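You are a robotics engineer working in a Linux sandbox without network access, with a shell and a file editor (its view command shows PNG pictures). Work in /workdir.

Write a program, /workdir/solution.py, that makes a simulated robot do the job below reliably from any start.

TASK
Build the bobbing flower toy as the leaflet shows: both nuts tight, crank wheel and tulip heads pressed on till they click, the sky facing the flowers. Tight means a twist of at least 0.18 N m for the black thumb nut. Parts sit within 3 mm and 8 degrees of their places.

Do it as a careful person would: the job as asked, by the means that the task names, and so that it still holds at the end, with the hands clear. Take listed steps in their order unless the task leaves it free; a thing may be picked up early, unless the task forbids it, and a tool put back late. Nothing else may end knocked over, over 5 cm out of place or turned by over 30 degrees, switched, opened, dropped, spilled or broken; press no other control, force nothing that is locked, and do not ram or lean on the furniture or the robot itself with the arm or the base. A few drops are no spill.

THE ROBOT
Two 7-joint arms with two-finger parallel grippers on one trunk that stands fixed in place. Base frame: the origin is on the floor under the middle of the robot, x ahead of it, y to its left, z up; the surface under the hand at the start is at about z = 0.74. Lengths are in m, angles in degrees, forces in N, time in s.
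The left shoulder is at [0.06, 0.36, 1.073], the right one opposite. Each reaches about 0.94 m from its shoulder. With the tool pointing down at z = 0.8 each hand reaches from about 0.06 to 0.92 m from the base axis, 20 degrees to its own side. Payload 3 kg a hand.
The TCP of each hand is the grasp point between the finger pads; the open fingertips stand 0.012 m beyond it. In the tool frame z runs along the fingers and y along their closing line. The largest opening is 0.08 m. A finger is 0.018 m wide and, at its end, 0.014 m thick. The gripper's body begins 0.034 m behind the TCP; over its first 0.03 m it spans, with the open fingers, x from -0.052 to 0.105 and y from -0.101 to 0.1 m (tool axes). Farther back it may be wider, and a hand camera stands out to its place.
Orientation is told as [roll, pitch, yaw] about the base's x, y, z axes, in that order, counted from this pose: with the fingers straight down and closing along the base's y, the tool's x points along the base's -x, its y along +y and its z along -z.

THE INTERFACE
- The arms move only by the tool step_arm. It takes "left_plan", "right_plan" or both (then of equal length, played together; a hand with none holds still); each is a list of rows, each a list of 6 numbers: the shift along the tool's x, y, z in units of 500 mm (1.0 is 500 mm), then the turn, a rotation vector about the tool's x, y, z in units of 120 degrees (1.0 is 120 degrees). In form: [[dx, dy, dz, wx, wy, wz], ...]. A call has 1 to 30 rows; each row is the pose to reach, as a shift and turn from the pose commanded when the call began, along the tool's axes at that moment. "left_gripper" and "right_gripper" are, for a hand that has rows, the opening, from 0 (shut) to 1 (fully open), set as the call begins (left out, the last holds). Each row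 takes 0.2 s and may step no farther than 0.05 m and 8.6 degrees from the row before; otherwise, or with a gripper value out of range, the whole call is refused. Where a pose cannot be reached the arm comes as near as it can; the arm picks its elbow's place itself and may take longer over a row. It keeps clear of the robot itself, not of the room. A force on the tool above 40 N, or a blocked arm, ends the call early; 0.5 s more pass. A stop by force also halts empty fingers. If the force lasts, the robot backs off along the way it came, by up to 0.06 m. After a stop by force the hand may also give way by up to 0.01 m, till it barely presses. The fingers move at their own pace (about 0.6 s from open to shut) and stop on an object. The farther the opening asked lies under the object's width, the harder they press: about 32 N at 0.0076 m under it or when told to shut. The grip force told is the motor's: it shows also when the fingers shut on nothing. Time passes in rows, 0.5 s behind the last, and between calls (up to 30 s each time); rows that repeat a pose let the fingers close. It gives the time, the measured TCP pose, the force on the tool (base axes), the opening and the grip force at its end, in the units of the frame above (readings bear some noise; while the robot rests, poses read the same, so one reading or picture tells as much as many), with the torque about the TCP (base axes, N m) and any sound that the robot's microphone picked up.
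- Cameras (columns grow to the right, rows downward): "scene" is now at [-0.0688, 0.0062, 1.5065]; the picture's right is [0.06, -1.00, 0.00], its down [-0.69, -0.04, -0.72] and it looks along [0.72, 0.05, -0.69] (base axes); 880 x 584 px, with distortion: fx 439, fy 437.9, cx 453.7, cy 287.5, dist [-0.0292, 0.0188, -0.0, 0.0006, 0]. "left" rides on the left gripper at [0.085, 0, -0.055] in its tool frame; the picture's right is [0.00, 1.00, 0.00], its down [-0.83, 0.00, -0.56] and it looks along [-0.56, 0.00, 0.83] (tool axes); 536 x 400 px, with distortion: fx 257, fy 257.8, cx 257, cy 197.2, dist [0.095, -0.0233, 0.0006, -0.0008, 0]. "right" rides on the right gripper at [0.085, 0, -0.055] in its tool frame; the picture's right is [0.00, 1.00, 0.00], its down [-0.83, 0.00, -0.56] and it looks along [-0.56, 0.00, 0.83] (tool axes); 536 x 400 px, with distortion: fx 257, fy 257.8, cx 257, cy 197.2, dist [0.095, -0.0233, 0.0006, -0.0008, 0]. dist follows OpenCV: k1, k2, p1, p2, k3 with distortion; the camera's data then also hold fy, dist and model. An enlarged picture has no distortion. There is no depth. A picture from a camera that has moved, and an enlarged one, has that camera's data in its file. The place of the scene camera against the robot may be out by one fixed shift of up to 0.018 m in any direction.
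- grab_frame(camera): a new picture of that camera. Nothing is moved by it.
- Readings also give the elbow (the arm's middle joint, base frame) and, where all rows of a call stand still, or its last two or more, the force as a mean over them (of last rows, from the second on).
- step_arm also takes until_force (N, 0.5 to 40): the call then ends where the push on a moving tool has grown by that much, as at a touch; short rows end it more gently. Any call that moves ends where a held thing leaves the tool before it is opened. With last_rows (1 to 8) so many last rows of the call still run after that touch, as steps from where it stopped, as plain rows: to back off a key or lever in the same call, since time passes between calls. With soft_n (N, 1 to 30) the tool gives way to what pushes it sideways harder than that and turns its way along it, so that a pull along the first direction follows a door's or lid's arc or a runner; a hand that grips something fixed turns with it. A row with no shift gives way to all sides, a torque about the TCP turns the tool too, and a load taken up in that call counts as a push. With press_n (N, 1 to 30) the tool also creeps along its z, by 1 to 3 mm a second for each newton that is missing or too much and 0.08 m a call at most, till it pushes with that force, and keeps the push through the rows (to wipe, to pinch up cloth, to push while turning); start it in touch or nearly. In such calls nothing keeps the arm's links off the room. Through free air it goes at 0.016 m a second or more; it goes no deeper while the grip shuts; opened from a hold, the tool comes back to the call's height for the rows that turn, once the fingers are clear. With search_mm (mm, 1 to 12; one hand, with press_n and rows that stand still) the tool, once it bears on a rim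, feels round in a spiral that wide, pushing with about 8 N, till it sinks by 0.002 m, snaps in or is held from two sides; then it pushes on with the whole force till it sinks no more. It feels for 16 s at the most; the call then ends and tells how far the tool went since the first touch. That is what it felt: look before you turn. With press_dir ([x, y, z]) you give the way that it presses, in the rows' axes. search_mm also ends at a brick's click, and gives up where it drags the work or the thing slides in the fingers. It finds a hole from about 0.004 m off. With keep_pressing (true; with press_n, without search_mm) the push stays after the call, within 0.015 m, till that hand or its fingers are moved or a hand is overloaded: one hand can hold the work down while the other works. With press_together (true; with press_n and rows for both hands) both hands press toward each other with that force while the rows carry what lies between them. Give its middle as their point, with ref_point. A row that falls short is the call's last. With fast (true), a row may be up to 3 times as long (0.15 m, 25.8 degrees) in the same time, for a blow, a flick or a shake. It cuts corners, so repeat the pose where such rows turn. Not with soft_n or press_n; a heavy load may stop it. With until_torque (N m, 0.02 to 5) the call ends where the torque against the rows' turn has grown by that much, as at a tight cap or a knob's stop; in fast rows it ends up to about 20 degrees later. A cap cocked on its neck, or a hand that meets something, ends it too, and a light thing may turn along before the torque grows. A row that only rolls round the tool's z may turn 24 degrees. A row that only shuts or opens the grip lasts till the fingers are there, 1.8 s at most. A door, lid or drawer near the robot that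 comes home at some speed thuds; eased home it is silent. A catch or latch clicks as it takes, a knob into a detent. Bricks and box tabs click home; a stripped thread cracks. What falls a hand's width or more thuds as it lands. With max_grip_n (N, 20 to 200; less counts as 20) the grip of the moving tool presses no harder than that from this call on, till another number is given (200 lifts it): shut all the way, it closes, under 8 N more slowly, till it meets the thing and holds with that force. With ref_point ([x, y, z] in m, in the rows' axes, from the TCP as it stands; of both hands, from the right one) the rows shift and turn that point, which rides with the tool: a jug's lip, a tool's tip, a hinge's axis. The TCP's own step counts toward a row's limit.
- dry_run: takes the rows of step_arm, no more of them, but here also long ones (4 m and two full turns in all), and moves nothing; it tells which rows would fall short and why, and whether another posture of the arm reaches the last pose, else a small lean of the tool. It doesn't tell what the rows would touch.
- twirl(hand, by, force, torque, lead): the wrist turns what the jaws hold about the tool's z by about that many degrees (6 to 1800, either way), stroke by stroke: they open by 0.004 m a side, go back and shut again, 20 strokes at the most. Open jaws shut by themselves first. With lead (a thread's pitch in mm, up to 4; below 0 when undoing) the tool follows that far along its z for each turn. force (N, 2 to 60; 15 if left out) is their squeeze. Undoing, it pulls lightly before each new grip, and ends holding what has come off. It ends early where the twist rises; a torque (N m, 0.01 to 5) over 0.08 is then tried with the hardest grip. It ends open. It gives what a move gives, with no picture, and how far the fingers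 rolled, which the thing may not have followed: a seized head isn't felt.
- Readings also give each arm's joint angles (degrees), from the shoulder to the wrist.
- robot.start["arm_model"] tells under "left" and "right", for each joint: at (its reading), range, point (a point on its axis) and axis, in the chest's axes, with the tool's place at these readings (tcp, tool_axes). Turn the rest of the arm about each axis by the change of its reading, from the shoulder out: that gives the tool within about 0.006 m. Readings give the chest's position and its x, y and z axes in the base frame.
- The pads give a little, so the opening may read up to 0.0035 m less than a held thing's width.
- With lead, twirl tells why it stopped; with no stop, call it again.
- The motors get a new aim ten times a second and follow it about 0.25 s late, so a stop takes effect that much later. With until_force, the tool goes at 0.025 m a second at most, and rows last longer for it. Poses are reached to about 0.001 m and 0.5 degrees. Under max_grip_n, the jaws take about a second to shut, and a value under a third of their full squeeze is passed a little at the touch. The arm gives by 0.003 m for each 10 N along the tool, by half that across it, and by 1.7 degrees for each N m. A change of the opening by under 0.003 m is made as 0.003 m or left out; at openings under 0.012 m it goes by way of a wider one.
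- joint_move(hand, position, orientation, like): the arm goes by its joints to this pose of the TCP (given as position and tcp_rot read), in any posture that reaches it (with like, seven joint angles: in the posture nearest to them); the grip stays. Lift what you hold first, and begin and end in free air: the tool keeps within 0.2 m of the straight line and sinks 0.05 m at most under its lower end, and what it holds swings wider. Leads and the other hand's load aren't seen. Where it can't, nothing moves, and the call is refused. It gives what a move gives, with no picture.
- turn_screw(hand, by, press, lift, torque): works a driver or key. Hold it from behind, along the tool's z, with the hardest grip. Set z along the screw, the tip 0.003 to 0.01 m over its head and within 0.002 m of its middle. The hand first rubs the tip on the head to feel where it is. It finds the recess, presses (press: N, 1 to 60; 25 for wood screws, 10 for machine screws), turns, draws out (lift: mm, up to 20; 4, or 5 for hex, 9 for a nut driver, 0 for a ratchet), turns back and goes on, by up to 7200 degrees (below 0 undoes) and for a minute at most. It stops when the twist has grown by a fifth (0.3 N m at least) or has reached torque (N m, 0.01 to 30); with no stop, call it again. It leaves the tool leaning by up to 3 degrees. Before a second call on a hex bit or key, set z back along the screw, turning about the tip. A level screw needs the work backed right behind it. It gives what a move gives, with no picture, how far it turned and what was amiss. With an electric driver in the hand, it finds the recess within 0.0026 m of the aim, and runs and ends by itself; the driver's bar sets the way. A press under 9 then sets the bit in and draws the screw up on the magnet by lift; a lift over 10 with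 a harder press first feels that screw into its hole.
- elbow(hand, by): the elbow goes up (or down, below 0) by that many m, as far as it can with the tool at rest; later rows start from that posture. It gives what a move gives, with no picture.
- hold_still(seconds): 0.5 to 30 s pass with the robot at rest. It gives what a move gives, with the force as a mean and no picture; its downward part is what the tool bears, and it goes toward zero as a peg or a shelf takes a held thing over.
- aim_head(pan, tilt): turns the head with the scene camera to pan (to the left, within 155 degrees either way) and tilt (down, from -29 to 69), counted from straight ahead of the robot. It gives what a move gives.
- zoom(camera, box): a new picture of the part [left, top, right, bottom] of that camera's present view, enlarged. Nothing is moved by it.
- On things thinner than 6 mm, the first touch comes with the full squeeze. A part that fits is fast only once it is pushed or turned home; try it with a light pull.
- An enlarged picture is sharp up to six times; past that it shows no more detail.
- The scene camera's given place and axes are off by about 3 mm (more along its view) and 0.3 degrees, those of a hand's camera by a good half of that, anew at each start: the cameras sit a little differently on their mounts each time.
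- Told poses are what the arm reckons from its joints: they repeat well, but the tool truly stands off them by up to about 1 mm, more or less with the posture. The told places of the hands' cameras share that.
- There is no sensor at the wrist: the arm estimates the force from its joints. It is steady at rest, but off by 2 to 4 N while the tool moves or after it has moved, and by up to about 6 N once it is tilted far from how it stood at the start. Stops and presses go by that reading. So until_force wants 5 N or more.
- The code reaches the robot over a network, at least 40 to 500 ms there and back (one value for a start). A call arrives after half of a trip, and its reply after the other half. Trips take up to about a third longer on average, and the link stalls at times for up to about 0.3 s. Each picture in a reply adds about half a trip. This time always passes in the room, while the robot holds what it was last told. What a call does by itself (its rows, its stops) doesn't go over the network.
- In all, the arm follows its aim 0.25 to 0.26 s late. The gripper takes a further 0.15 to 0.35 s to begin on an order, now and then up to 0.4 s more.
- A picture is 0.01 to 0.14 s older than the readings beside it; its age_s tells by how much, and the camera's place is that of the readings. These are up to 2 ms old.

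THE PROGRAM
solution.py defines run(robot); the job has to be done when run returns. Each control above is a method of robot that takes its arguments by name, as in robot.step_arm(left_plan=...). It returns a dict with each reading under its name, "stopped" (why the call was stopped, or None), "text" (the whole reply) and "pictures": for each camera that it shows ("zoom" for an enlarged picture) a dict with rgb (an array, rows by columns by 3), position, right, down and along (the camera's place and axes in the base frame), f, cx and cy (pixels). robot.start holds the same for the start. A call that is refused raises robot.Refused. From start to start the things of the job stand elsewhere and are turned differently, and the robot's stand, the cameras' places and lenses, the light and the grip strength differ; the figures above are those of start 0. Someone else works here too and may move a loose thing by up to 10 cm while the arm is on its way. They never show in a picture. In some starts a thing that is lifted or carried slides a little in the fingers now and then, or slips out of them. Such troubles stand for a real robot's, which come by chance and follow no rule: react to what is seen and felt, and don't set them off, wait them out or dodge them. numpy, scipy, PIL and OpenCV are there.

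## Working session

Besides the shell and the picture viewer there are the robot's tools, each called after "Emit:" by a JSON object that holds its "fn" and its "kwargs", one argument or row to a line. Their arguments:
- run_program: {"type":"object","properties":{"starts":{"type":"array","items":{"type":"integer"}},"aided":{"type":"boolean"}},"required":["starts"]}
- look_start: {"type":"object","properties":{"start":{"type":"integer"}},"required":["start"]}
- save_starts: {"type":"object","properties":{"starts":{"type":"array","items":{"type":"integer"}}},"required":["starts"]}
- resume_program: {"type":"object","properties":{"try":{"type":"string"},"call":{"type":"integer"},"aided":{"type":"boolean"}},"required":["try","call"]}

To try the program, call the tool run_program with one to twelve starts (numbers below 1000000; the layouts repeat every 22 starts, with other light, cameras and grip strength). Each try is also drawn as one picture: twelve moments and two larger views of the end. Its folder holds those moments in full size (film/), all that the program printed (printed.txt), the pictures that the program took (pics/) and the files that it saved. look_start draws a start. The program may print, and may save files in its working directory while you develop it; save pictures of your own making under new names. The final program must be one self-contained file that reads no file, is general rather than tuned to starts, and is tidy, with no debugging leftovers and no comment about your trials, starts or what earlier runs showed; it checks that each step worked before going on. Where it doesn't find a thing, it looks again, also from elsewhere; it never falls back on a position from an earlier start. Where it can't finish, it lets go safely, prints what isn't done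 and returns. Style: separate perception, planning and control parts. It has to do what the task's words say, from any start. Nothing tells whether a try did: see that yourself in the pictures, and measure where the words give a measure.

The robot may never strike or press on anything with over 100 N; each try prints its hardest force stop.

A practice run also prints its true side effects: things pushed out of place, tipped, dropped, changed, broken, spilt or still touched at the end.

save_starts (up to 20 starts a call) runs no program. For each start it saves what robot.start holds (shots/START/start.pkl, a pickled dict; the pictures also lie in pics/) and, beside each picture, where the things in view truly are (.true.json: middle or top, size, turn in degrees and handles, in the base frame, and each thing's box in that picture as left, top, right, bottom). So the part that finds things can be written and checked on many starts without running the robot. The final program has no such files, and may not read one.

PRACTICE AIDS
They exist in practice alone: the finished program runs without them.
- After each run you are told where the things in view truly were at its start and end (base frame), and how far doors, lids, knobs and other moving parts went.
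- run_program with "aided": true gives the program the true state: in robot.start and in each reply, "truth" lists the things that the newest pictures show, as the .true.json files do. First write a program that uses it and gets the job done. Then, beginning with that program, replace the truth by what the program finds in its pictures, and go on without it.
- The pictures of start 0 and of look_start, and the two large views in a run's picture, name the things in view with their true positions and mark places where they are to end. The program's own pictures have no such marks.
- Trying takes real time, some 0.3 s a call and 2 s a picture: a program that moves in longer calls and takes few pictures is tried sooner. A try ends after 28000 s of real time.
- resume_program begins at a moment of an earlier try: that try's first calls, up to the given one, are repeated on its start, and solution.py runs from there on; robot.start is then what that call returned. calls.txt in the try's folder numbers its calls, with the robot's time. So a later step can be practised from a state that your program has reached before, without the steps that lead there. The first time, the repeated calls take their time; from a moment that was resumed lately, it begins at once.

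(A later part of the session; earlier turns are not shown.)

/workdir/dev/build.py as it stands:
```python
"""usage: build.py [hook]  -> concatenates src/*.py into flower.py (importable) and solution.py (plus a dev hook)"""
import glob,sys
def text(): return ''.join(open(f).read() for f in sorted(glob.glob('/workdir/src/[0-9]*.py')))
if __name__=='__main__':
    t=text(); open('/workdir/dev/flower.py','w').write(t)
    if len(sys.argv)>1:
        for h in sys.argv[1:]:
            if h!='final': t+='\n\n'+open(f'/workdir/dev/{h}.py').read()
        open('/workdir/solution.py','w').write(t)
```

```bash
cd /workdir && ls && wc -l src/*.py && cat tools/dry.py
```

```text
dev
pics
runs
shots
solution.py
src
start0
tools
   112 src/10_geometry.py
   250 src/20_shapes.py
   169 src/25_things.py
   357 src/30_vision.py
   292 src/35_world.py
   776 src/50_planning.py
   173 src/60_control.py
   732 src/70_job.py
    47 src/80_steps.py
  2908 total
"dry.py layouts [steps]: the planner on the true layouts, nothing moves"
import sys,time; sys.path.insert(0,'/workdir/tools')
from worlds import *
def PS(T): return f"{angle_between(T[:3,2],-Z):.0f}>{heading(T[:3,2]):.0f}"
class FakeArm(Arm):
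    pose=None; opening=.08; elbow=np.zeros(3)
class Dry(Builder):
    def __init__(s,w):
        s.world=w; s.out=[]; s.failures=[]; s.stuck=False; s.rig=s; s.arms={h:FakeArm(s,h) for h in HANDS}; s.reset()
        for r in w.racks: r.home=r.pose
    def reset(s):
        for h,a in s.arms.items(): a.pose=PARKED[h]; a.load=None
    def way(s,arm,goal,opening):
        if route(arm.side,arm.pose,goal,s.space(arm),opening,arm.load) is None: s.out.append('NOWAY')
        arm.pose=goal
    def slide(s,root,goal,holds,anyhow=False):
        if nearly_at(root,goal): return False
        d=at(goal)-at(root.pose); m=f"<{root.kind.name[:3]} {d[0]*1000:.0f},{d[1]*1000:.0f},{turn_vector(inverse(root.pose)@goal)[2]:.0f}"
        try:
            if s.on:
                g=s.grips_on(root,holds,goal)
                if not g: raise Mishap('x')
                m+=g[0].side[0].upper()
            root.pose=goal
        except Mishap: m+=' NOGRIP'
        if s.on or root.kind is BASE: s.out.append(m+'>')
        if 'NOGRIP' in m: raise Mishap('nogrip')
        return True
    def locate(s,root,likely=()):
        if not root.known: root.pose=root.true; root.lost=False
    def take(s,th,a):
        arm=s.arms[a.side]; s.way(arm,shift(a.back)@a.tool,a.opening)
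        th.pose=a.station.pose; arm.pose=a.tool; th.attach(arm); arm.load=th; arm.load_width=a.width; arm.pose=shift(a.station.way*a.station.length)@a.tool
        s.out.append(f'take({a.cost:.0f})' if s.rescuing else '')
    def lay_down(s,arm):
        th,space=arm.load,s.space(without=[arm.load])
        chain=plan_carries(th.kind,NO_GRASPS,[[Station(th.pose)],lowering_places(th,space)],space,arm.holding)
        if not chain: s.out.append('NOLAY'); raise Mishap('nolay')
        g=chain[0][1]; s.way(arm,shift(0,0,.05)@g.tool,g.width); T=g.station.pose
        centre,heights,_,_=toppling(th.kind); ups=DIRECTIONS.data; k=DIRECTIONS.query(T[2,:3])[1]; near=DIRECTIONS.query(ups,9)[1]
        for _ in range(200): k=near[k][heights[near[k]].argmin()]
        R=turn_onto(T[:3,:3]@ups[k],Z)@T; c=apply(T,centre); R=shift(c-apply(R,centre))@R
        R=shift(0,0,TABLE-apply(R,th.shape.quads.reshape(-1,3))[:,2].min())@R
        s.out.append(f'lay(tilt {angle_between(T[:3,:3]@ups[k],Z):.0f} z{R[2,2]:.1f})'); th.attach(None,R); arm.load=None; s.reset()
    def rake(s,th):
        push=raking(th,s.space(without=[th]))
        if not push: s.out.append('NORAKE'); raise Mishap('norake')
        side,a,b=push; th.pose=b@inverse(a)@th.pose; s.out.append(f'rake{norm(at(a)-at(b))*1000:.0f}')
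    rescuing=False
    def rescue(s,th):
        def forget(): th.true=th.pose; Thing.forget(th)
        th.forget=forget; s.rescuing=True
        try: Builder.rescue(s,th)
        finally: s.rescuing=False; s.locate(th)
    def carry_all(s,th,seat,verbose):
        m=''
        for _ in range(5):
            goals=seat.stations()
            c=s.plan(th,goals)
            if c is None:
                m+='-'
                try: s.unblock(th,seat)
                except Mishap: return m+'FAIL',seat.pose
                continue
            a,b=c; arm=s.arms[a.side]; s.take(th,a)
            s.way(arm,standoff(b,th,s.space(arm)),a.width)
            th.attach(None,b.station.pose); arm.load=None; arm.pose=shift(b.back)@b.tool
            if b.station not in goals or True: s.way(arm,PARKED[arm.side],.08)
            m+=a.side[0].upper()+(f'({a.cost+b.cost:.0f})' if a.cost+b.cost>2.5 else '')+(f'v{b.station.short*1000:.0f}' if b.station.short else '')
            if verbose: print(th.kind.name,PS(a.tool),round(a.cost,1),round(float(posture(a.side,a.tool)[0]),3),PS(b.tool),round(b.cost,1),round(float(posture(a.side,b.tool)[0]),3),(at(inverse(b.station.pose)@b.tool)*1000).round().tolist())
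            if th.kind is SKY: m+=f"[{(inverse(b.station.pose)@b.tool)[0,3]*1000:.0f} {posture(a.side,a.tool)[0]:.3f} {posture(a.side,b.tool)[0]:.3f}]"
            if b.station in goals: return m,shift(-seat.way*b.station.short)@b.station.pose
        return m+'FAIL',seat.pose
def dry(n,verbose=False,only=None):
    w=world(n); b=Dry(w); b.out.append(f'{n}:')
    for k,(th,seat) in enumerate(leaflet_steps(w)):
        b.on=not only or k in only; b.stuck=False; T=seat.pose
        try: b.make_room(th,seat)
        except Mishap: pass
        T=seat.pose
        if not th.known: b.out.append('?'+th.kind.name[:3])
        elif b.on:
            if k==4: b.out.append('/'.join(f"{posture(s,w.base.pose@at_mm(*st,135)@DOWN)[0]:.3f}" for s,st in zip(HANDS,STUDS)))
            t=time.time(); m,T=b.carry_all(th,seat,verbose); b.out.append(th.kind.name[:3]+':'+m+(f'[{time.time()-t:.0f}s]' if time.time()-t>25 else ''))
        th.attach(seat.host,T)
        if th.kind in STEMS: th.pose=shift(0,0,-.006)@th.pose
    print(' '.join(x for x in b.out if x),flush=True); return w
if __name__=='__main__':
    only=eval(sys.argv[2]) if len(sys.argv)>2 else None; ns=eval(sys.argv[1])
    for n in np.ravel(ns): dry(int(n),np.ndim(ns)==0,only)
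```

```bash
cd /workdir && export OMP_NUM_THREADS=1 && python dev/build.py && (timeout 280 python tools/dry.py "[13,3,10,7]" > /tmp/d1.txt 2>&1 &) ; timeout 280 python tools/dry.py "[2,14,15,16]" > /tmp/d2.txt 2>&1; sleep 5; cat /tmp/d1.txt /tmp/d2.txt
```

```text
13: wal:L <bas -2,-13,-6L> wal:L cam:R dec:L <cra -40,-0,-15L> <bas -60,30,6L> 0.576/0.658 nut:L nut:R cra:LR sho:R med:R lon:R lea:R lea:R lea:R pur:R red:R yel:R <bas 5,-20,3R> toa:R <bas 0,-90,-3R> fen:-----FAIL sky:L[-25 0.689 0.681]
3: wal:L <bas -28,-17,-21L> wal:L cam:R dec:R <cra -40,0,-3L> <bas -50,30,12R> 0.596/0.663 nut:L nut:R cra:LR sho:R med:R lon:R lea:R lea:R lea:R pur:R red:R yel:R <bas 0,-20,0R> toa:Rv5 <sky -34,2,18L> <bas 0,-50,0R> fen:L(4) <bas -5,10,0R> sky:L[-25 0.678 0.675]
10: wal:L <bas -6,-24,-5L> wal:L cam:R dec:R <cra -40,0,-9L> <bas -50,30,3R> 0.602/0.667 nut:L nut:R cra:LR sho:R med:R lon:R lea:R lea:R lea:R pur:R red:R yel:R <bas 0,-10,6R> toa:Rv5 <sky -45,-10,24L> <bas 0,-140,-15R> fen:L(4) <bas -5,50,9R> sky:L[-83 0.677 0.678]
7: wal:L <bas -20,-40,2L> wal:L cam:R dec:R <cra -40,0,-9L> <bas -20,0,3R> 0.658/0.693 nut:L <bas -20,20,-9R> nut:R cra:LR sho:R med:R lon:R lea:R lea:L lea:R pur:R red:R yel:R <bas 0,0,12R> toa:Rv5 <sky -43,4,22L> <bas 0,-20,0R> fen:L(4) <bas -5,40,3R> sky:L[-25 0.675 0.675]
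2: wal:L <bas -28,-46,-3L> wal:L cam:R dec:R <cra -40,0,-12L> <bas -45,70,3R> 0.590/0.672 nut:L <bas -5,-10,0L> nut:R cra:LR sho:R med:R lon:R lea:R lea:R lea:R pur:R red:R yel:R <bas 0,-20,0R> toa:R <sky -27,-10,15L> <bas 0,-90,0R> fen:L(3) <bas 0,40,0R> sky:L[-25 0.674 0.675]
14: wal:L <bas -10,-48,2L> wal:L cam:R dec:L <cra -40,0,-9L> <bas -55,30,6R> 0.602/0.667 nut:RL nut:R cra:LR sho:R med:R lon:R lea:R lea:R lea:R pur:R red:R yel:R <bas 0,50,3R> toa:R <sky -32,1,16L> <bas 0,-70,0R> fen:L(4) sky:L[-25 0.673 0.668]
15: wal:L <bas -29,-69,-14L> wal:L cam:R dec:R <cra -40,0,-9L> <bas -50,30,9R> 0.613/0.663 nut:L nut:R cra:LR sho:R med:R lon:R lea:R lea:R lea:R pur:R red:R yel:R toa:R(3) <bas 0,-10,3R> fen:L(4) sky:L[-25 0.690 0.676]
16: wal:L <bas -42,-57,-16L> wal:L cam:R dec:L <cra -40,0,-15L> <bas -50,30,-3L> 0.610/0.667 nut:L nut:R cra:LR sho:R med:R lon:R lea:R lea:R lea:R pur:R red:R yel:R <bas 5,-10,3R> toa:R <bas -5,-50,0R> fen:L(3) <bas -5,30,0R> sky:L[-25 0.685 0.674]
```

```bash
cd /workdir && cat src/50_planning.py
```

```text
# ======================================================================================================
# Planning
# ======================================================================================================

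DOWN = np.diag([-1.0, 1.0, -1.0, 1.0])
HANDS = ("left", "right")
SHOULDERS = {"left": np.array([0.06, 0.36, 1.073]), "right": np.array([0.06, -0.36, 1.073])}
MIDDLE_ROLL = {"left": -45.0, "right": 45.0}
WRIST_BACK, WRIST_OFFSET, WIDEST_ROLL = 0.207, 0.088, 150.0
LONG_STRETCH, LONGEST_STRETCH = 0.707, 0.713
EYE = np.array([0.085, 0.0, -0.055])
EYE_AXES = np.array([[0.0, 1.0, 0.0], [-0.8261, 0.0, -0.5635], [-0.5635, 0.0, 0.8261]])
WIDE_OPEN = 0.08
LEAST_GAP, STANDOFF = 0.0015, 0.035


def tool_pose(position, yaw=0.0, lean=0.0):
    """The tool turned by yaw from straight down, with its fingers leaning out toward that heading."""
    return shift(position) @ turn(Z, yaw) @ turn(Y, -lean) @ DOWN


def toward_shoulder(side, tools):
    """The way from the last joint's head to the shoulder, in the tools' axes."""
    way = SHOULDERS[side] - tools[..., :3, 3] + WRIST_BACK * tools[..., :3, 2]
    return np.einsum("...i,...ij->...j", way, tools[..., :3, :3])


def posture(side, tools):
    """How far the arm is stretched (m), its last joint is rolled from mid-range and its wrist is bent (degrees)."""
    x, y, z = np.moveaxis(toward_shoulder(side, tools), -1, 0)
    return (np.hypot(np.hypot(x, y) - WRIST_OFFSET, z), wrap(np.degrees(np.arctan2(y, x)) - MIDDLE_ROLL[side]),
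            np.degrees(np.arctan2(np.hypot(x, y), -z)))


def strain(side, tools, leeway=0):
    """What it costs the arm to stand at these tool poses; infinite where it can't. In passing it has some leeway (degrees)."""
    stretch, roll, bend = posture(side, tools)
    lean = np.degrees(np.arccos(np.clip(-tools[..., 2, 2], -1, 1)))
    straightness = 107 - bend - 100 * stretch   # where hand and forearm come into line, the arm swings about
    cost = sum(np.maximum(excess, 0) ** 2 for excess in (
        lean / 40, (stretch - 0.67) / 0.03, (stretch - LONG_STRETCH) / 0.0015, (abs(roll) - 100) / 40, straightness / 10))
    able = (0.3 < stretch) & (stretch < LONGEST_STRETCH) & (abs(roll) < WIDEST_ROLL + leeway) & (lean < 80)
    return np.where(able & (bend > 22) & (bend < 135) & (straightness < 21 + leeway / 2), cost, np.inf)


def overreach(side, tools):
    """By how much the arm is stretched into the last few millimetres of its length, where it feels forces badly."""
    return np.maximum(posture(side, tools)[0] - LONG_STRETCH, 0)


def within_reach(side, T):
    """The pose drawn toward the shoulder as far as the arm's length asks."""
    for _ in range(3):
        T = shift(unit((SHOULDERS[side] - at(T)) * (1, 1, 0)) * overreach(side, T)) @ T
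    return T


def arm_rods(side, T):
    """The wrist and the forearm as rods: (one end, other end, radius)."""
    offset = T[:3, :3] @ unit(toward_shoulder(side, T) * (1, 1, 0))
    wrist = at(T) - WRIST_BACK * T[:3, 2] + WRIST_OFFSET * offset
    axle = 0.05 * np.cross(T[:3, 2], offset)
    return [(wrist - axle, wrist + axle, 0.056), (wrist, wrist + 0.3 * unit(SHOULDERS[side] + 0.15 * Z - wrist), 0.058)]


def finger_boxes(opening):
    one = FINGER_BOXES + (0, opening / 2, 0)
    return np.vstack([one, np.sort(one * (1, -1, 1), axis=1)])


def lowest(boxes, poses):
    """The height over the table of the boxes' lowest corner, at each pose."""
    up = poses[..., 2, :3]
    return (up @ boxes.mean(axis=1).T - abs(up) @ (boxes[:, 1] - boxes[:, 0]).T / 2).min(axis=-1) + poses[..., 2, 3] - TABLE


def arm_cloud(side, T, berth=0.02):
    """Points on a skin that lies at some distance around an arm."""
    parts = [apply(T, grid(*[steps(a - berth, b + berth, 0.016) for a, b in box.T]))
             for box in np.vstack([HAND_BOXES, finger_boxes(WIDE_OPEN)[[0, 5]]])]
    ball = unit(grid(*[(-1, -0.4, 0.4, 1)] * 3))
    parts += [a + s * (b - a) + (radius + berth) * ball for a, b, radius in arm_rods(side, T) for s in steps(0, 1, 0.1)]
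    return np.vstack(parts)


def forearm_reserve(side, T, elbow):
    """Points that fill the room round a forearm which the robot keeps the other hand out of."""
    wrist, ball = arm_rods(side, T)[1][0], unit(grid(*[(-1, -0.55, -0.18, 0.18, 0.55, 1)] * 3))
    return np.vstack([wrist + s * (elbow - wrist) + radius * ball for s in steps(0, 1, 0.1) for radius in (0.11, 0.15)])


def inscribed_balls(boxes):
    for low, high in boxes:
        radius = (high - low).min() / 2
        yield from ((centre, radius) for centre in grid(*[steps(a + radius, b - radius, 1.5 * radius) for a, b in zip(low, high)]))


class Space:
    """What an arm has to keep clear of, as points, and the tool poses that it had better shun."""

    FAR = 0.03
    MAP_CORNER, MAP_SIZE, MAP_STEP = np.array([0.4, -0.7]), np.array([200, 350]), 0.004
    BALLS = [(*ball, side) for side in SIDES for ball in inscribed_balls(np.sort(FINGER_BOXES * (1, side, 1), axis=1))]
    BALLS += [(*ball, 0) for ball in inscribed_balls(HAND_BOXES)]

    def __init__(self, clouds, shunned=()):
        points = np.vstack(clouds)
        self.points = points[np.argsort(points[:, 2])].astype(np.float32)
        self.heights, self.shunned = self.points[:, 2].copy(), shunned

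    def tree(self):
        return cKDTree(self.points, balanced_tree=False)

    def floor_map(self):
        free = np.ones(self.MAP_SIZE, np.uint8)
        free[self.cells(self.points[self.heights < TABLE + 0.2])] = 0
        return cv2.distanceTransform(free, cv2.DIST_L2, 5) * self.MAP_STEP

    def cells(self, points):
        cells = np.clip((points[..., :2] - self.MAP_CORNER) / self.MAP_STEP + 0.5, 0, self.MAP_SIZE - 1).astype(int)
        return cells[..., 0], cells[..., 1]

    def room(self, points):
        """How far it is from each of the points to the nearest thing, seen from above."""
        return self.floor_map[self.cells(points)]

    def aversion(self, tools):
        cost = 0
        for T in self.shunned:
            likeness = np.einsum("...ij,ij->...", tools[..., :3, :3], T[:3, :3])
            cost = cost + 1.5 * np.exp(5 * (likeness - 3) - ((tools[..., :3, 3] - at(T)) ** 2).sum(axis=-1) / 0.1 ** 2)
        return cost

    def admits(self, tools, openings):
        """A quick and rough test of many tool poses, which only those fail that are surely blocked."""
        free = np.ones(len(tools), bool)
        for centre, radius, side in self.BALLS:
            T = tools[free]
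            points = T[:, :3, 3] + T[:, :3, :3] @ centre + T[:, :3, 1] * side * openings[free, None] / 2
            free[free] = np.isinf(self.tree.query(points, distance_upper_bound=radius + LEAST_GAP)[0])
        return free

    def above(self, z):
        return self.points[np.searchsorted(self.heights, np.float32(z - self.FAR)):]

    def gap(self, boxes, T):
        """The distance between the points and the boxes at that pose, up to FAR."""
        to_local, boxes = inverse(T).astype(np.float32), boxes.astype(np.float32)
        local = to_local[:3, :3] @ self.above(TABLE + lowest(boxes, T)).T + to_local[:3, 3:]
        for axis in (2, 0, 1):
            low, high = boxes[:, 0, axis].min() - self.FAR, boxes[:, 1, axis].max() + self.FAR
            local = local[:, (local[axis] > low) & (local[axis] < high)]
        outside = np.maximum(np.maximum(boxes[:, 0, :, None] - local, local - boxes[:, 1, :, None]), 0)
        return float(np.sqrt((outside ** 2).sum(axis=1).min(initial=self.FAR ** 2)))

    def body_gap(self, side, T):
        """The same for hand, wrist and forearm, with the table counted in."""
        gap = min(self.gap(HAND_BOXES, T), lowest(HAND_BOXES, T))
        for a, b, radius in arm_rods(side, T):
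            bottom = min(a[2], b[2]) - radius
            points = self.above(bottom) - a
            beside = points - np.outer(np.clip(points @ (b - a) / ((b - a) @ (b - a)), 0, 1), b - a)
            gap = min(gap, np.sqrt((beside ** 2).sum(axis=1).min(initial=1)) - radius, bottom - TABLE)
        return gap

    def hand_gap(self, side, T, opening, load=None):
        held = self.gap(load.shape.boxes, T @ load.local) if load else self.FAR
        return min(self.body_gap(side, T), self.gap(finger_boxes(opening), T), held)


def tightness(gap):
    return np.inf if gap < LEAST_GAP else (max(0.008 - gap, 0) / 0.004) ** 2


# ---- Paths

def swing_and_yaw(T):
    swing = turn_onto(-Z, T[:3, 2])
    return turn_vector(swing), heading((inverse(swing) @ T @ DOWN)[:3, 0])


def righted(T, share):
    """The tool with that share of its lean taken back."""
    swing = swing_and_yaw(T)[0]
    return turn_about(at(T), turn(swing, -share * norm(swing))) @ T


def glide(side, start, goal, step, step_turn=7.5):
    """Poses along a straight line to the goal, yawing the way round that the wrist's range allows."""
    (swing0, yaw0), (swing1, yaw1) = swing_and_yaw(start), swing_and_yaw(goal)
    swept = wrap(heading(at(goal) - SHOULDERS[side]) - heading(at(start) - SHOULDERS[side]))
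    about = posture(side, goal)[1] - posture(side, start)[1] + swept
    yawed = about + wrap(yaw1 - yaw0 - about)
    count = int(np.ceil(max(norm(at(goal) - at(start)) / step, (abs(yawed) + norm(swing1 - swing0)) / step_turn, 1)))
    poses = []
    for s in np.arange(1, count + 1) / count:
        swing = swing0 + s * (swing1 - swing0)
        poses.append(shift(at(start) + s * (at(goal) - at(start))) @ turn(swing, norm(swing))
                     @ turn(Z, yaw0 + s * yawed) @ DOWN)
    return poses


def way_out(side, start, space, opening, load):
    """Where a hand at close quarters best backs off to, in a straight line."""
    def room(way):
        gaps = [space.hand_gap(side, shift(way * length) @ start, opening, load) for length in steps(0.01, 0.05, 0.01)]
        return np.mean(gaps) + min(gaps) - 0.002 * way @ start[:3, 2]

    ways = [way for way in unit(grid((-1, 0, 1), (-1, 0, 1), (0.2, 1, 3))) if np.isfinite(strain(side, shift(way * 0.05) @ start))]
    return shift(0.05 * max(ways, key=room, default=-start[:3, 2])) @ start


class Router:
    """Finds a clear way for a hand, in three stretches: up, across and down."""

    WIDE = 0.02

    def __init__(self, side, start, goal, space, opening, load=None):
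        self.side, self.start, self.goal, self.space, self.opening, self.load = side, start, goal, space, opening, load
        self.needed = [min(0.7 * self.gap(T), 0.008) for T in (start, goal)]

    def gap(self, T):
        return self.space.hand_gap(self.side, T, self.opening, self.load)

    def stretch(self, a, b):
        return [within_reach(self.side, T) for T in glide(self.side, a, b, 0.03)]

    def narrowest(self, poses, needed):
        least = Space.FAR if np.isfinite(strain(self.side, np.array(poses), leeway=10)).all() else -1
        for T in poses:
            if least < needed:
                break
            least = min(least, self.gap(T))
        return least

    def completed(self, across):
        """The whole way with this stretch across, if the ways up and down are clear."""
        ends = self.stretch(self.start, across[0]), self.stretch(across[-1], self.goal)
        clear = all(self.gap(T) >= needed for poses, needed in zip(ends, self.needed) for T in poses)
        return (ends[0], across, ends[1]) if clear else None

    def level(self, options, least_gap):
        """The first wide way that goes across level, or else the widest.

        Options: the share of its lean that the tool gives up, and how far it comes toward the robot at either end."""
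        best = None
        for (righting, *backs), rise in itertools.product(options, (0, 0.025, 0.05, 0.08, 0.12, 0.16, 0.21, 0.27)):
            top = max(self.start[2, 3], self.goal[2, 3]) + rise
            first, last = (within_reach(self.side, shift(-back, 0, top - T[2, 3]) @ righted(T, righting))
                           for T, back in zip((self.start, self.goal), backs))
            across = self.stretch(first, last)
            width = self.narrowest(across, least_gap) if top <= 1.25 else -1
            way = width > least_gap and self.completed([first] + across)
            if way:
                best, least_gap = way, width
                if width > self.WIDE:
                    break
        return best

    def clearance(self, T):
        return np.minimum(lowest(self.load.shape.boxes, T @ self.load.local), lowest(finger_boxes(self.opening), T))

    def sagging(self, way):
        """The way let down toward its ends as far as there is room."""
        across, depths = way[1], np.zeros(len(way[1]))
        for k, T in enumerate(across):
            while depths[k] < self.clearance(T) - 0.065 and self.narrowest([shift(0, 0, -depths[k] - 0.025) @ T], 0) > 0.025:
                depths[k] += 0.025
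        for k, end in ((0, self.start), (-1, self.goal)):
            depths[k] = min(depths[k], across[k][2, 3] - end[2, 3])
        rows, depths = np.arange(len(across)), np.maximum(np.minimum.accumulate(depths), np.minimum.accumulate(depths[::-1])[::-1])
        depths = (depths + 0.033 * abs(rows - rows[:, None])).min(axis=1)
        return self.completed([shift(0, 0, -depth) @ T for depth, T in zip(depths, across)]) or way

    def exposure(self, way):
        """What makes a way a bad one to carry things by: its length, its height and its nearness to the table's edge."""
        poses = np.array([T for stretch in way for T in stretch])
        brink = np.maximum(0.67 - (poses @ self.load.local)[:, 0, 3], 0)
        return np.linalg.norm(np.diff(poses[:, :3, 3], axis=0), axis=1) @ (self.clearance(poses) + brink + 0.04)[1:]

    def way(self):
        """The way, or None. A load is carried low, and past what is in the way rather than over it."""
        way = self.level([(righting, back, back) for righting in (0, 0.5) for back in (0, 0.06, 0.15)], 0.004)
        if not (way and self.load):
            return way
        ahead = np.array([apply(T @ self.load.local, self.load.shape.middle)[0] for T in (self.start, self.goal)])
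        lanes = [self.level([(0, *np.maximum(ahead - lane, 0))], self.WIDE) for lane in (0.67, 0.64, 0.61) if ahead.max() > lane]
        return min((self.sagging(way) for way in [way, *lanes] if way), key=self.exposure)


def route(*arguments):
    return Router(*arguments).way()


# ---- Grips

class Station:
    """A pose of a part, and the straight way and its length by which the part leaves or comes to it.

    Square: the fingers have to point along that way. Short: how far the part has yet to drop from there.
    Spares: by how much the open fingers may stand wider than the part."""

    def __init__(self, pose, way=Z, length=0.015, cost=0.0, square=False, short=0.0, spares=(0.022, 0.013, 0.007)):
        self.pose, self.way, self.length, self.cost = pose, way, length, cost
        self.square, self.short, self.spares = square, short, spares


def first_station(thing, space):
< truncated lines 313-512 >
...n to be taken anew."""
    return [station for T, period in rests for yaw in range(0, period, 45)
            for station in free_places(kind.shape, turn(Z, yaw) @ T, space)]


# ---- Fallen parts

DIRECTIONS = cKDTree(unit([v for v in grid(*[range(-12, 13)] * 3) if abs(v).max() == 12]))
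TILTS = np.array([turn(X, aside) @ tool_pose((0, 0, 0), 0, lean) for aside in (0, -25, 25) for lean in steps(-67.5, 67.5, 7.5)])


@functools.cache
def toppling(kind):
    """A part's centre of mass and, for each of the directions in it that may point up: how high that centre stands,
    how high it ends when the part topples from there, and how far the part then is from its usual rest (degrees)."""
    centre, ups = kind.shape.cloud.mean(axis=0), DIRECTIONS.data
    heights = ((centre - np.unique(kind.shape.quads.reshape(-1, 3), axis=0)) @ ups.T).max(axis=0)
    near = DIRECTIONS.query(ups, 9)[1]
    end = near[np.arange(len(ups)), heights[near].argmin(axis=1)]
    for _ in range(7):
        end = end[end]
    usual = (kind.rests[0][0] @ kind.twins)[:, 2, :3]
    return centre, heights, heights[end], np.degrees(np.arccos(np.clip((ups[end] @ usual.T).max(axis=1), -1, 1)))


def lettings_go(kind, poses):
    """For each of these grasps and each tilt of the tool: how low over the table the fingers can let the part go,
    and what that costs, by how far it has to topple and how it will lie."""
    centre, heights, end_heights, astray = toppling(kind)
    ups = np.einsum("gij,tj->gti", poses[:, :3, :3], TILTS[:, 2, :3])
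    k = DIRECTIONS.query(ups)[1]
    above_centre = np.einsum("gti,gi->gt", ups, poses[:, :3, 3] - centre)
    hand = -TABLE - np.minimum(lowest(HAND_BOXES, TILTS) - 0.003, lowest(finger_boxes(0.06), TILTS))
    height = np.maximum(heights[k] + above_centre, hand) + 0.002
    return height, (height - above_centre - end_heights[k]) / 0.004 + astray[k] / 15


def lowering_places(load, space):
    """Stations at which a load may be let go, however it lies in the fingers."""
    (height,), (costs,) = lettings_go(load.kind, inverse(load.local)[None])
    return [station for k in np.argsort(costs)[:8] for yaw in spins(Z, 45)
            for station in free_places(load.shape, shift(0, 0, TABLE + height[k]) @ yaw @ TILTS[k] @ load.local, space, costs[k])]


def rescuing_grip(thing, space):
    """The grip by which a fallen part is best taken to be laid down anew, and the part's pose in it; or None.

    If need be the fingers come aslant, and turn the part as they shut."""
    (poses, widths, costs), here = all_grasps(thing.kind), first_station(thing, space)
    costs = costs + 2 * lettings_go(thing.kind, poses)[1].min(axis=1)
    for slant in (0, 18, -18, 36, -36):
        chain = plan_carries(thing.kind, (poses @ turn(X, slant), widths, costs), [[here], [here]], space)
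        if chain:
            grip = chain[0][0]
            return grip, turn(X, slant) @ inverse(grip.tool) @ thing.pose
        here.spares = (0.04, 0.028, 0.018)
    return None


def raking(thing, space):
    """How shut fingers can push a part to a handier place: the hand, and the tool's poses before and after; or None."""
    points = apply(thing.pose, thing.shape.cloud)
    own, spots, middle = Space([points]), shadow(points, 0.1, 0.004), points.mean(axis=0)
    pushes = []
    for way in np.array(spins(Z, 15))[:, :3, 0]:
        lengths = steps(0.01, 0.1, 0.01)
        covered = spots + lengths[:, None, None] * way[:2]
        clear = np.minimum.accumulate(space.room(covered).min(axis=1)) >= min(space.room(spots).min(), 0.004)
        costs = np.where(clear & (lengths > 0.025), handiness(covered, space) + lengths * 8, np.inf)
        pushes.append((costs.min() - handiness(spots, space), way, lengths[costs.argmin()]))
    tools = np.array([tool_pose((0, 0, TABLE), yaw, lean) for yaw in range(0, 360, 15) for lean in (0, 15, -15, 30, 45)])
    tools[:, 2, 3] += 0.002 - lowest(finger_boxes(0), tools)
    tips = tools[:, :3, 2] * 0.008
    for gain, way, length in sorted(pushes, key=lambda push: push[0]):
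        line = abs(np.cross(points - middle, way)[:, 2]) < 0.012
        behind = middle + way * (((points[line] - middle) @ way).min() - 0.022)
        firsts = tools.copy()
        firsts[:, :2, 3] = behind[:2] - tips[:, :2]
        lasts = shift(way * (length + 0.01)) @ firsts
        costs = np.array([np.maximum(strain(side, firsts), strain(side, lasts)) for side in HANDS]) + space.aversion(firsts)
        costs[:, ~space.admits(firsts, np.zeros(len(firsts)))] = np.inf
        for hand, k in zip(*np.unravel_index(np.argsort(costs, axis=None), costs.shape)):
            if gain > 0 or np.isinf(costs[hand, k]):
                break
            down = [shift(0, 0, rise) @ firsts[k] for rise in (0, 0.015, 0.035)]
            if (min(own.gap(np.vstack([HAND_BOXES, finger_boxes(0)]), T) for T in down) > LEAST_GAP
                    and all(space.hand_gap(HANDS[hand], T, 0) > 0.003 for T in down + glide(HANDS[hand], firsts[k], lasts[k], 0.015))):
                return HANDS[hand], firsts[k], lasts[k]
    return None


# ---- Sliding things within reach

def nudged(T, ahead, aside, yaw, coarseness=1):
    """Poses on the table within these ranges of a pose: along x, along y, and turned either way."""
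    return np.array([shift(x, y, 0) @ turn_about(at(T), turn(Z, angle)) @ T
                     for x, y, angle in grid(steps(*ahead, 0.005 * coarseness), steps(*aside, 0.01 * coarseness),
                                             steps(-yaw, yaw, 3 * coarseness))])


def apartness(poses, T):
    """About how far the ends of the toy move between a pose and each of these."""
    return np.linalg.norm((poses - T)[:, :3, 3], axis=1) + 0.12 * np.linalg.norm((poses - T)[:, :3, 0], axis=1)


def shadow(points, height, step):
    return np.unique(np.round(points[points[:, 2] < TABLE + height, :2] / step), axis=0) * step


def effort(side, tools):
    """The strain at these tool poses, going on smoothly where they are out of reach."""
    return np.minimum(strain(side, tools), 12) + (np.maximum(posture(side, tools)[0] - 0.675, 0) / 0.012) ** 2


def roomy_pose(shape, start, poses, costs, space, nudge=0.0, extra=lambda k: 0):
    """The cheapest of the poses to which a thing can slide, nudging nothing farther than given.

    Room around it counts too, and so does an extra cost that is worked out only for the poses in the lead."""
    taken = shadow(space.points, 0.1, 0.003)

    def room(T):
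        return room_around(shape, T, taken) + nudge

    best, least, needed = start, np.inf, min(room(start) - 0.001, 0.006)
    for k in np.argsort(costs):
        if costs[k] >= least:
            break
        cost = costs[k] + (max(0.015 - room(poses[k]), 0) / 0.006) ** 2
        if cost < least and all(room(between(start, poses[k], share)) > needed for share in steps(0.2, 1, 0.2)):
            best, least = min((best, least), (poses[k], cost + extra(k)), key=lambda option: option[1])
    return best


def building_site(base, space):
    """A free pose for the toy at which each hand reaches its stud from straight above, with room for the crank."""
    poses = nudged(shift(0.74, 0.04, TABLE) @ turn(Z, -90), (-0.08, 0.09), (-0.1, 0.1), 15)
    costs = np.linalg.norm(poses[:, :2, 3] - base[:2, 3], axis=1) * 5 + (poses[:, 0, 0] / 0.25) ** 2
    for side, stud in zip(HANDS, STUDS):
        costs += (np.maximum(posture(side, poses @ at_mm(*stud, 135) @ DOWN)[0] - 0.66, 0) / 0.012) ** 2
    room = space.room((poses @ at_mm(150, 0, 0))[:, :2, 3])
    return roomy_pose(BASE.shape, base, poses, costs + (np.maximum(0.05 - room, 0) / 0.03) ** 2, space)


def other_sites(base, space):
    """Free poses to which the toy can slide, well apart from each other, those most likely to be handy first."""
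    middle = shift(0.73, 0.03, TABLE) @ turn(Z, -90)
    poses = nudged(middle, (-0.06, 0.06), (-0.16, 0.16), 12, 2)
    costs, site = 30 * apartness(poses, middle), base
    for _ in range(16):
        costs[apartness(poses, site) < 0.04] = np.inf
        site = roomy_pose(BASE.shape, base, poses, costs, space)
        if site is base:
            return
        yield site


def giving_way(rack, home, space):
    """A pose for a rack, hardly off its home, that leaves the most room behind it."""
    poses = nudged(home, (-0.04, 0), (-0.01, 0.01), 15)
    costs = np.array([apply(T, rack.shape.corners)[:, 0].max() / 0.004 + abs(T[1, 3] - home[1, 3]) / 0.01 for T in poses])
    return roomy_pose(rack.shape, rack.pose, poses, costs, space)


def away_from(thing, base, space):
    """A free pose for the toy that leaves a hand room round a thing beside it."""
    poses = nudged(base, (-0.08, 0.04), (-0.16, 0.16), 18, 2)
    spots = shadow(apply(thing.pose, thing.shape.cloud), 0.1, 0.006)
    room = np.array([[room_around(BASE.shape, between(base, T, share), spots) for share in (0, 0.2, 1)] for T in poses])
    costs = np.maximum(0.11 - room[:, 2], 0) / 0.008 + np.linalg.norm(poses[:, :3, 3] - at(base), axis=1) * 10
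    costs += (np.maximum(poses[:, 0, 3] - 0.75, 0) / 0.02) ** 2 + (poses[:, 0, 0] / 0.3) ** 2
    return roomy_pose(BASE.shape, base, poses, np.where(room[:, 1] < room[:, 0] - 0.001, np.inf, costs), space)


def presenting(thing, base, toy, space):
    """A free pose for the toy at which a hand gets best at a part that has fallen onto it."""
    tools, widths, costs = all_grasps(thing.kind)
    tools = (thing.pose @ thing.kind.twins[:, None] @ tools).reshape(-1, 4, 4)
    widths, costs = np.tile(widths + 0.007, len(thing.kind.twins)), np.tile(costs, len(thing.kind.twins))
    close_by = Space([apply(base, toy)])
    likely = np.flatnonzero((tools[:, 2, 2] < -0.3) & (lowest(HAND_BOXES, tools) > LEAST_GAP))
    likely = likely[close_by.admits(tools[likely], widths[likely])]
    likely = likely[::1 + len(likely) // 400]
    costs = costs[likely] + [tightness(close_by.gap(np.vstack([HAND_BOXES, finger_boxes(widths[k])]), tools[k])) for k in likely]
    tools, costs = inverse(base) @ tools[likely[np.isfinite(costs)]], costs[np.isfinite(costs)]
    poses = nudged(shift(at(base)) @ turn(Z, -90), (-0.1, 0.02), (-0.12, 0.12), 54, 3)
    efforts = np.min([(effort(side, poses[:, None] @ tools) + costs).min(axis=1, initial=np.inf) for side in HANDS], axis=0)
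    return roomy_pose(BASE.shape, base, poses, efforts + 10 * apartness(poses, base), space)


def carrying_efforts(side, kind, starts, slot, toy, sites):
    """The tool poses in the toy's frame that put a part in a slot, and the effort for each start, site and such pose."""
    tools, widths, costs = grasps(kind.holds)
    tools, costs = (kind.twins[:, None] @ tools).reshape(-1, 4, 4), np.tile(costs, len(kind.twins))
    space, raised = Space([toy]), shift(0, 0, 0.003) @ slot
    costs += [tightness(min(space.gap(HAND_BOXES, T), space.gap(finger_boxes(widths[0] + 0.007), T))) if T[2, 2] < -0.3
              else np.inf for T in raised @ tools]
    tools, costs = tools[costs < 8], costs[costs < 8]
    at_start = effort(side, np.reshape(starts, (-1, 1, 1, 4, 4)) @ kind.twins[:, None] @ tools).min(axis=1)
    return raised @ tools, at_start[:, None] + effort(side, (sites @ raised)[:, None] @ tools) + costs


def swung_in(rack, base, toy, space):
    """Where the sky's rack gets when it is pulled by the fence's left end till the left hand reaches the sky."""
    angles = steps(0, 24, 1.5)
    poses = np.array([rack.pose @ turn_about((0.11, 0, 0), turn(Z, angle)) for angle in angles])
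    handy_site = shift(base[0, 3], 0.05, TABLE) @ turn(Z, -90)
    costs = carrying_efforts("left", SKY, poses @ SKY_RIGHTED, SKY_SLOT, toy, handy_site[None])[1].min(axis=(1, 2))
    costs += angles / 10 + 1.5 * (angles > 0)
    costs[[norm(at(T) - at(rack.home)) > 0.046 or norm(turn_vector(inverse(rack.home) @ T)) > 25 for T in poses]] = np.inf
    return roomy_pose(rack.shape, rack.pose, poses, costs, space, 0.022)


def finishing_site(side, kind, start, slot, base, toy, space):
    """A free pose for the toy at which a hand can take a part at its start and reach its slot with the same grasp."""
    poses = nudged(base, (-0.04, 0.03), (-0.14, 0.14), 15)
    costs = 5 * np.linalg.norm(poses[:, :3, 3] - at(base), axis=1) + (poses[:, 0, 0] / 0.25) ** 2
    tools, (efforts,) = carrying_efforts(side, kind, start, slot, toy, poses)
    if kind is FENCE:
        needed = shadow(arm_cloud(side, start @ grasps([picket_hold(1, 27, 45)])[0][0], 0), 0.16, 0.012)
        costs += [(max(-room_around(BASE.shape, T, needed), 0) / 0.012) ** 2 for T in poses]

    def crowding(k):
        return min(efforts[k, g] + min(tightness(space.body_gap(side, poses[k] @ tools[g]) - 0.003), 15)
                   for g in np.argsort(efforts[k])[:5]) - efforts[k].min()

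    return roomy_pose(BASE.shape, base, poses, costs + efforts.min(axis=1), space, extra=crowding)


# ---- Points of view

def visible_outline(eye, scope, shapes, others):
    """For each of the placed shapes, how many of its outline's points within a scope (centre, radius) the eye sees."""
    target, radius = scope
    along = unit(target - eye)
    right = unit(np.cross(along, Z))
    camera = Camera(eye, [right, np.cross(along, right), along], 40 * norm(target - eye) / radius, (40, 40), (80, 80))
    return [len(Outline(camera, *placed, [p for p in shapes if p is not placed] + others, 400).points) for placed in shapes]


def view_worth(eye, scope, first_eye, shapes, others):
    """What a second picture from that eye adds to one from the first."""
    crossing = np.sin(np.radians(angle_between(scope[0] - eye, scope[0] - first_eye)))
    return crossing * np.prod(np.minimum(visible_outline(eye, scope, shapes, others), 80) / 80) ** (1 / len(shapes))


def looking(target, yaw, dip, distance):
    """The tool pose at which a hand's camera looks at the target with that heading and dip."""
    T = tool_pose((0, 0, 0), yaw, 36 - dip)
    return shift(target - distance * apply(turn(Z, yaw) @ turn(Y, dip), X) - apply(T, EYE)) @ T


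def lookouts(side, scope, first_eye, shapes, others, space):
    """Clear tool poses from which a hand's camera sees the scope well, the best first, with their worth."""
    (target, radius), options = scope, []
    for yaw, dip, distance in grid(range(-165, 180, 15), (18, 30, 45), 1.25 * radius + np.array([0.21, 0.28, 0.36])):
        T = looking(target, yaw, dip, distance)
        crossing = np.sin(np.radians(angle_between(target - apply(T, EYE), target - first_eye)))
        options.append((crossing, (1.2 - distance) / (1 + 0.2 * float(strain(side, T)) + space.aversion(T)), T))
    found = []
    for crossing, ease, T in sorted(options, key=lambda option: -option[0] * option[1]):
        if len(found) == 24 or crossing * ease <= max([0] + [worth for worth, _ in found]):
            break
        if space.hand_gap(side, T, WIDE_OPEN) > 0.02:
            found.append((ease * view_worth(apply(T, EYE), scope, first_eye, shapes, others), T))
    return sorted(found, key=lambda option: -option[0])
```

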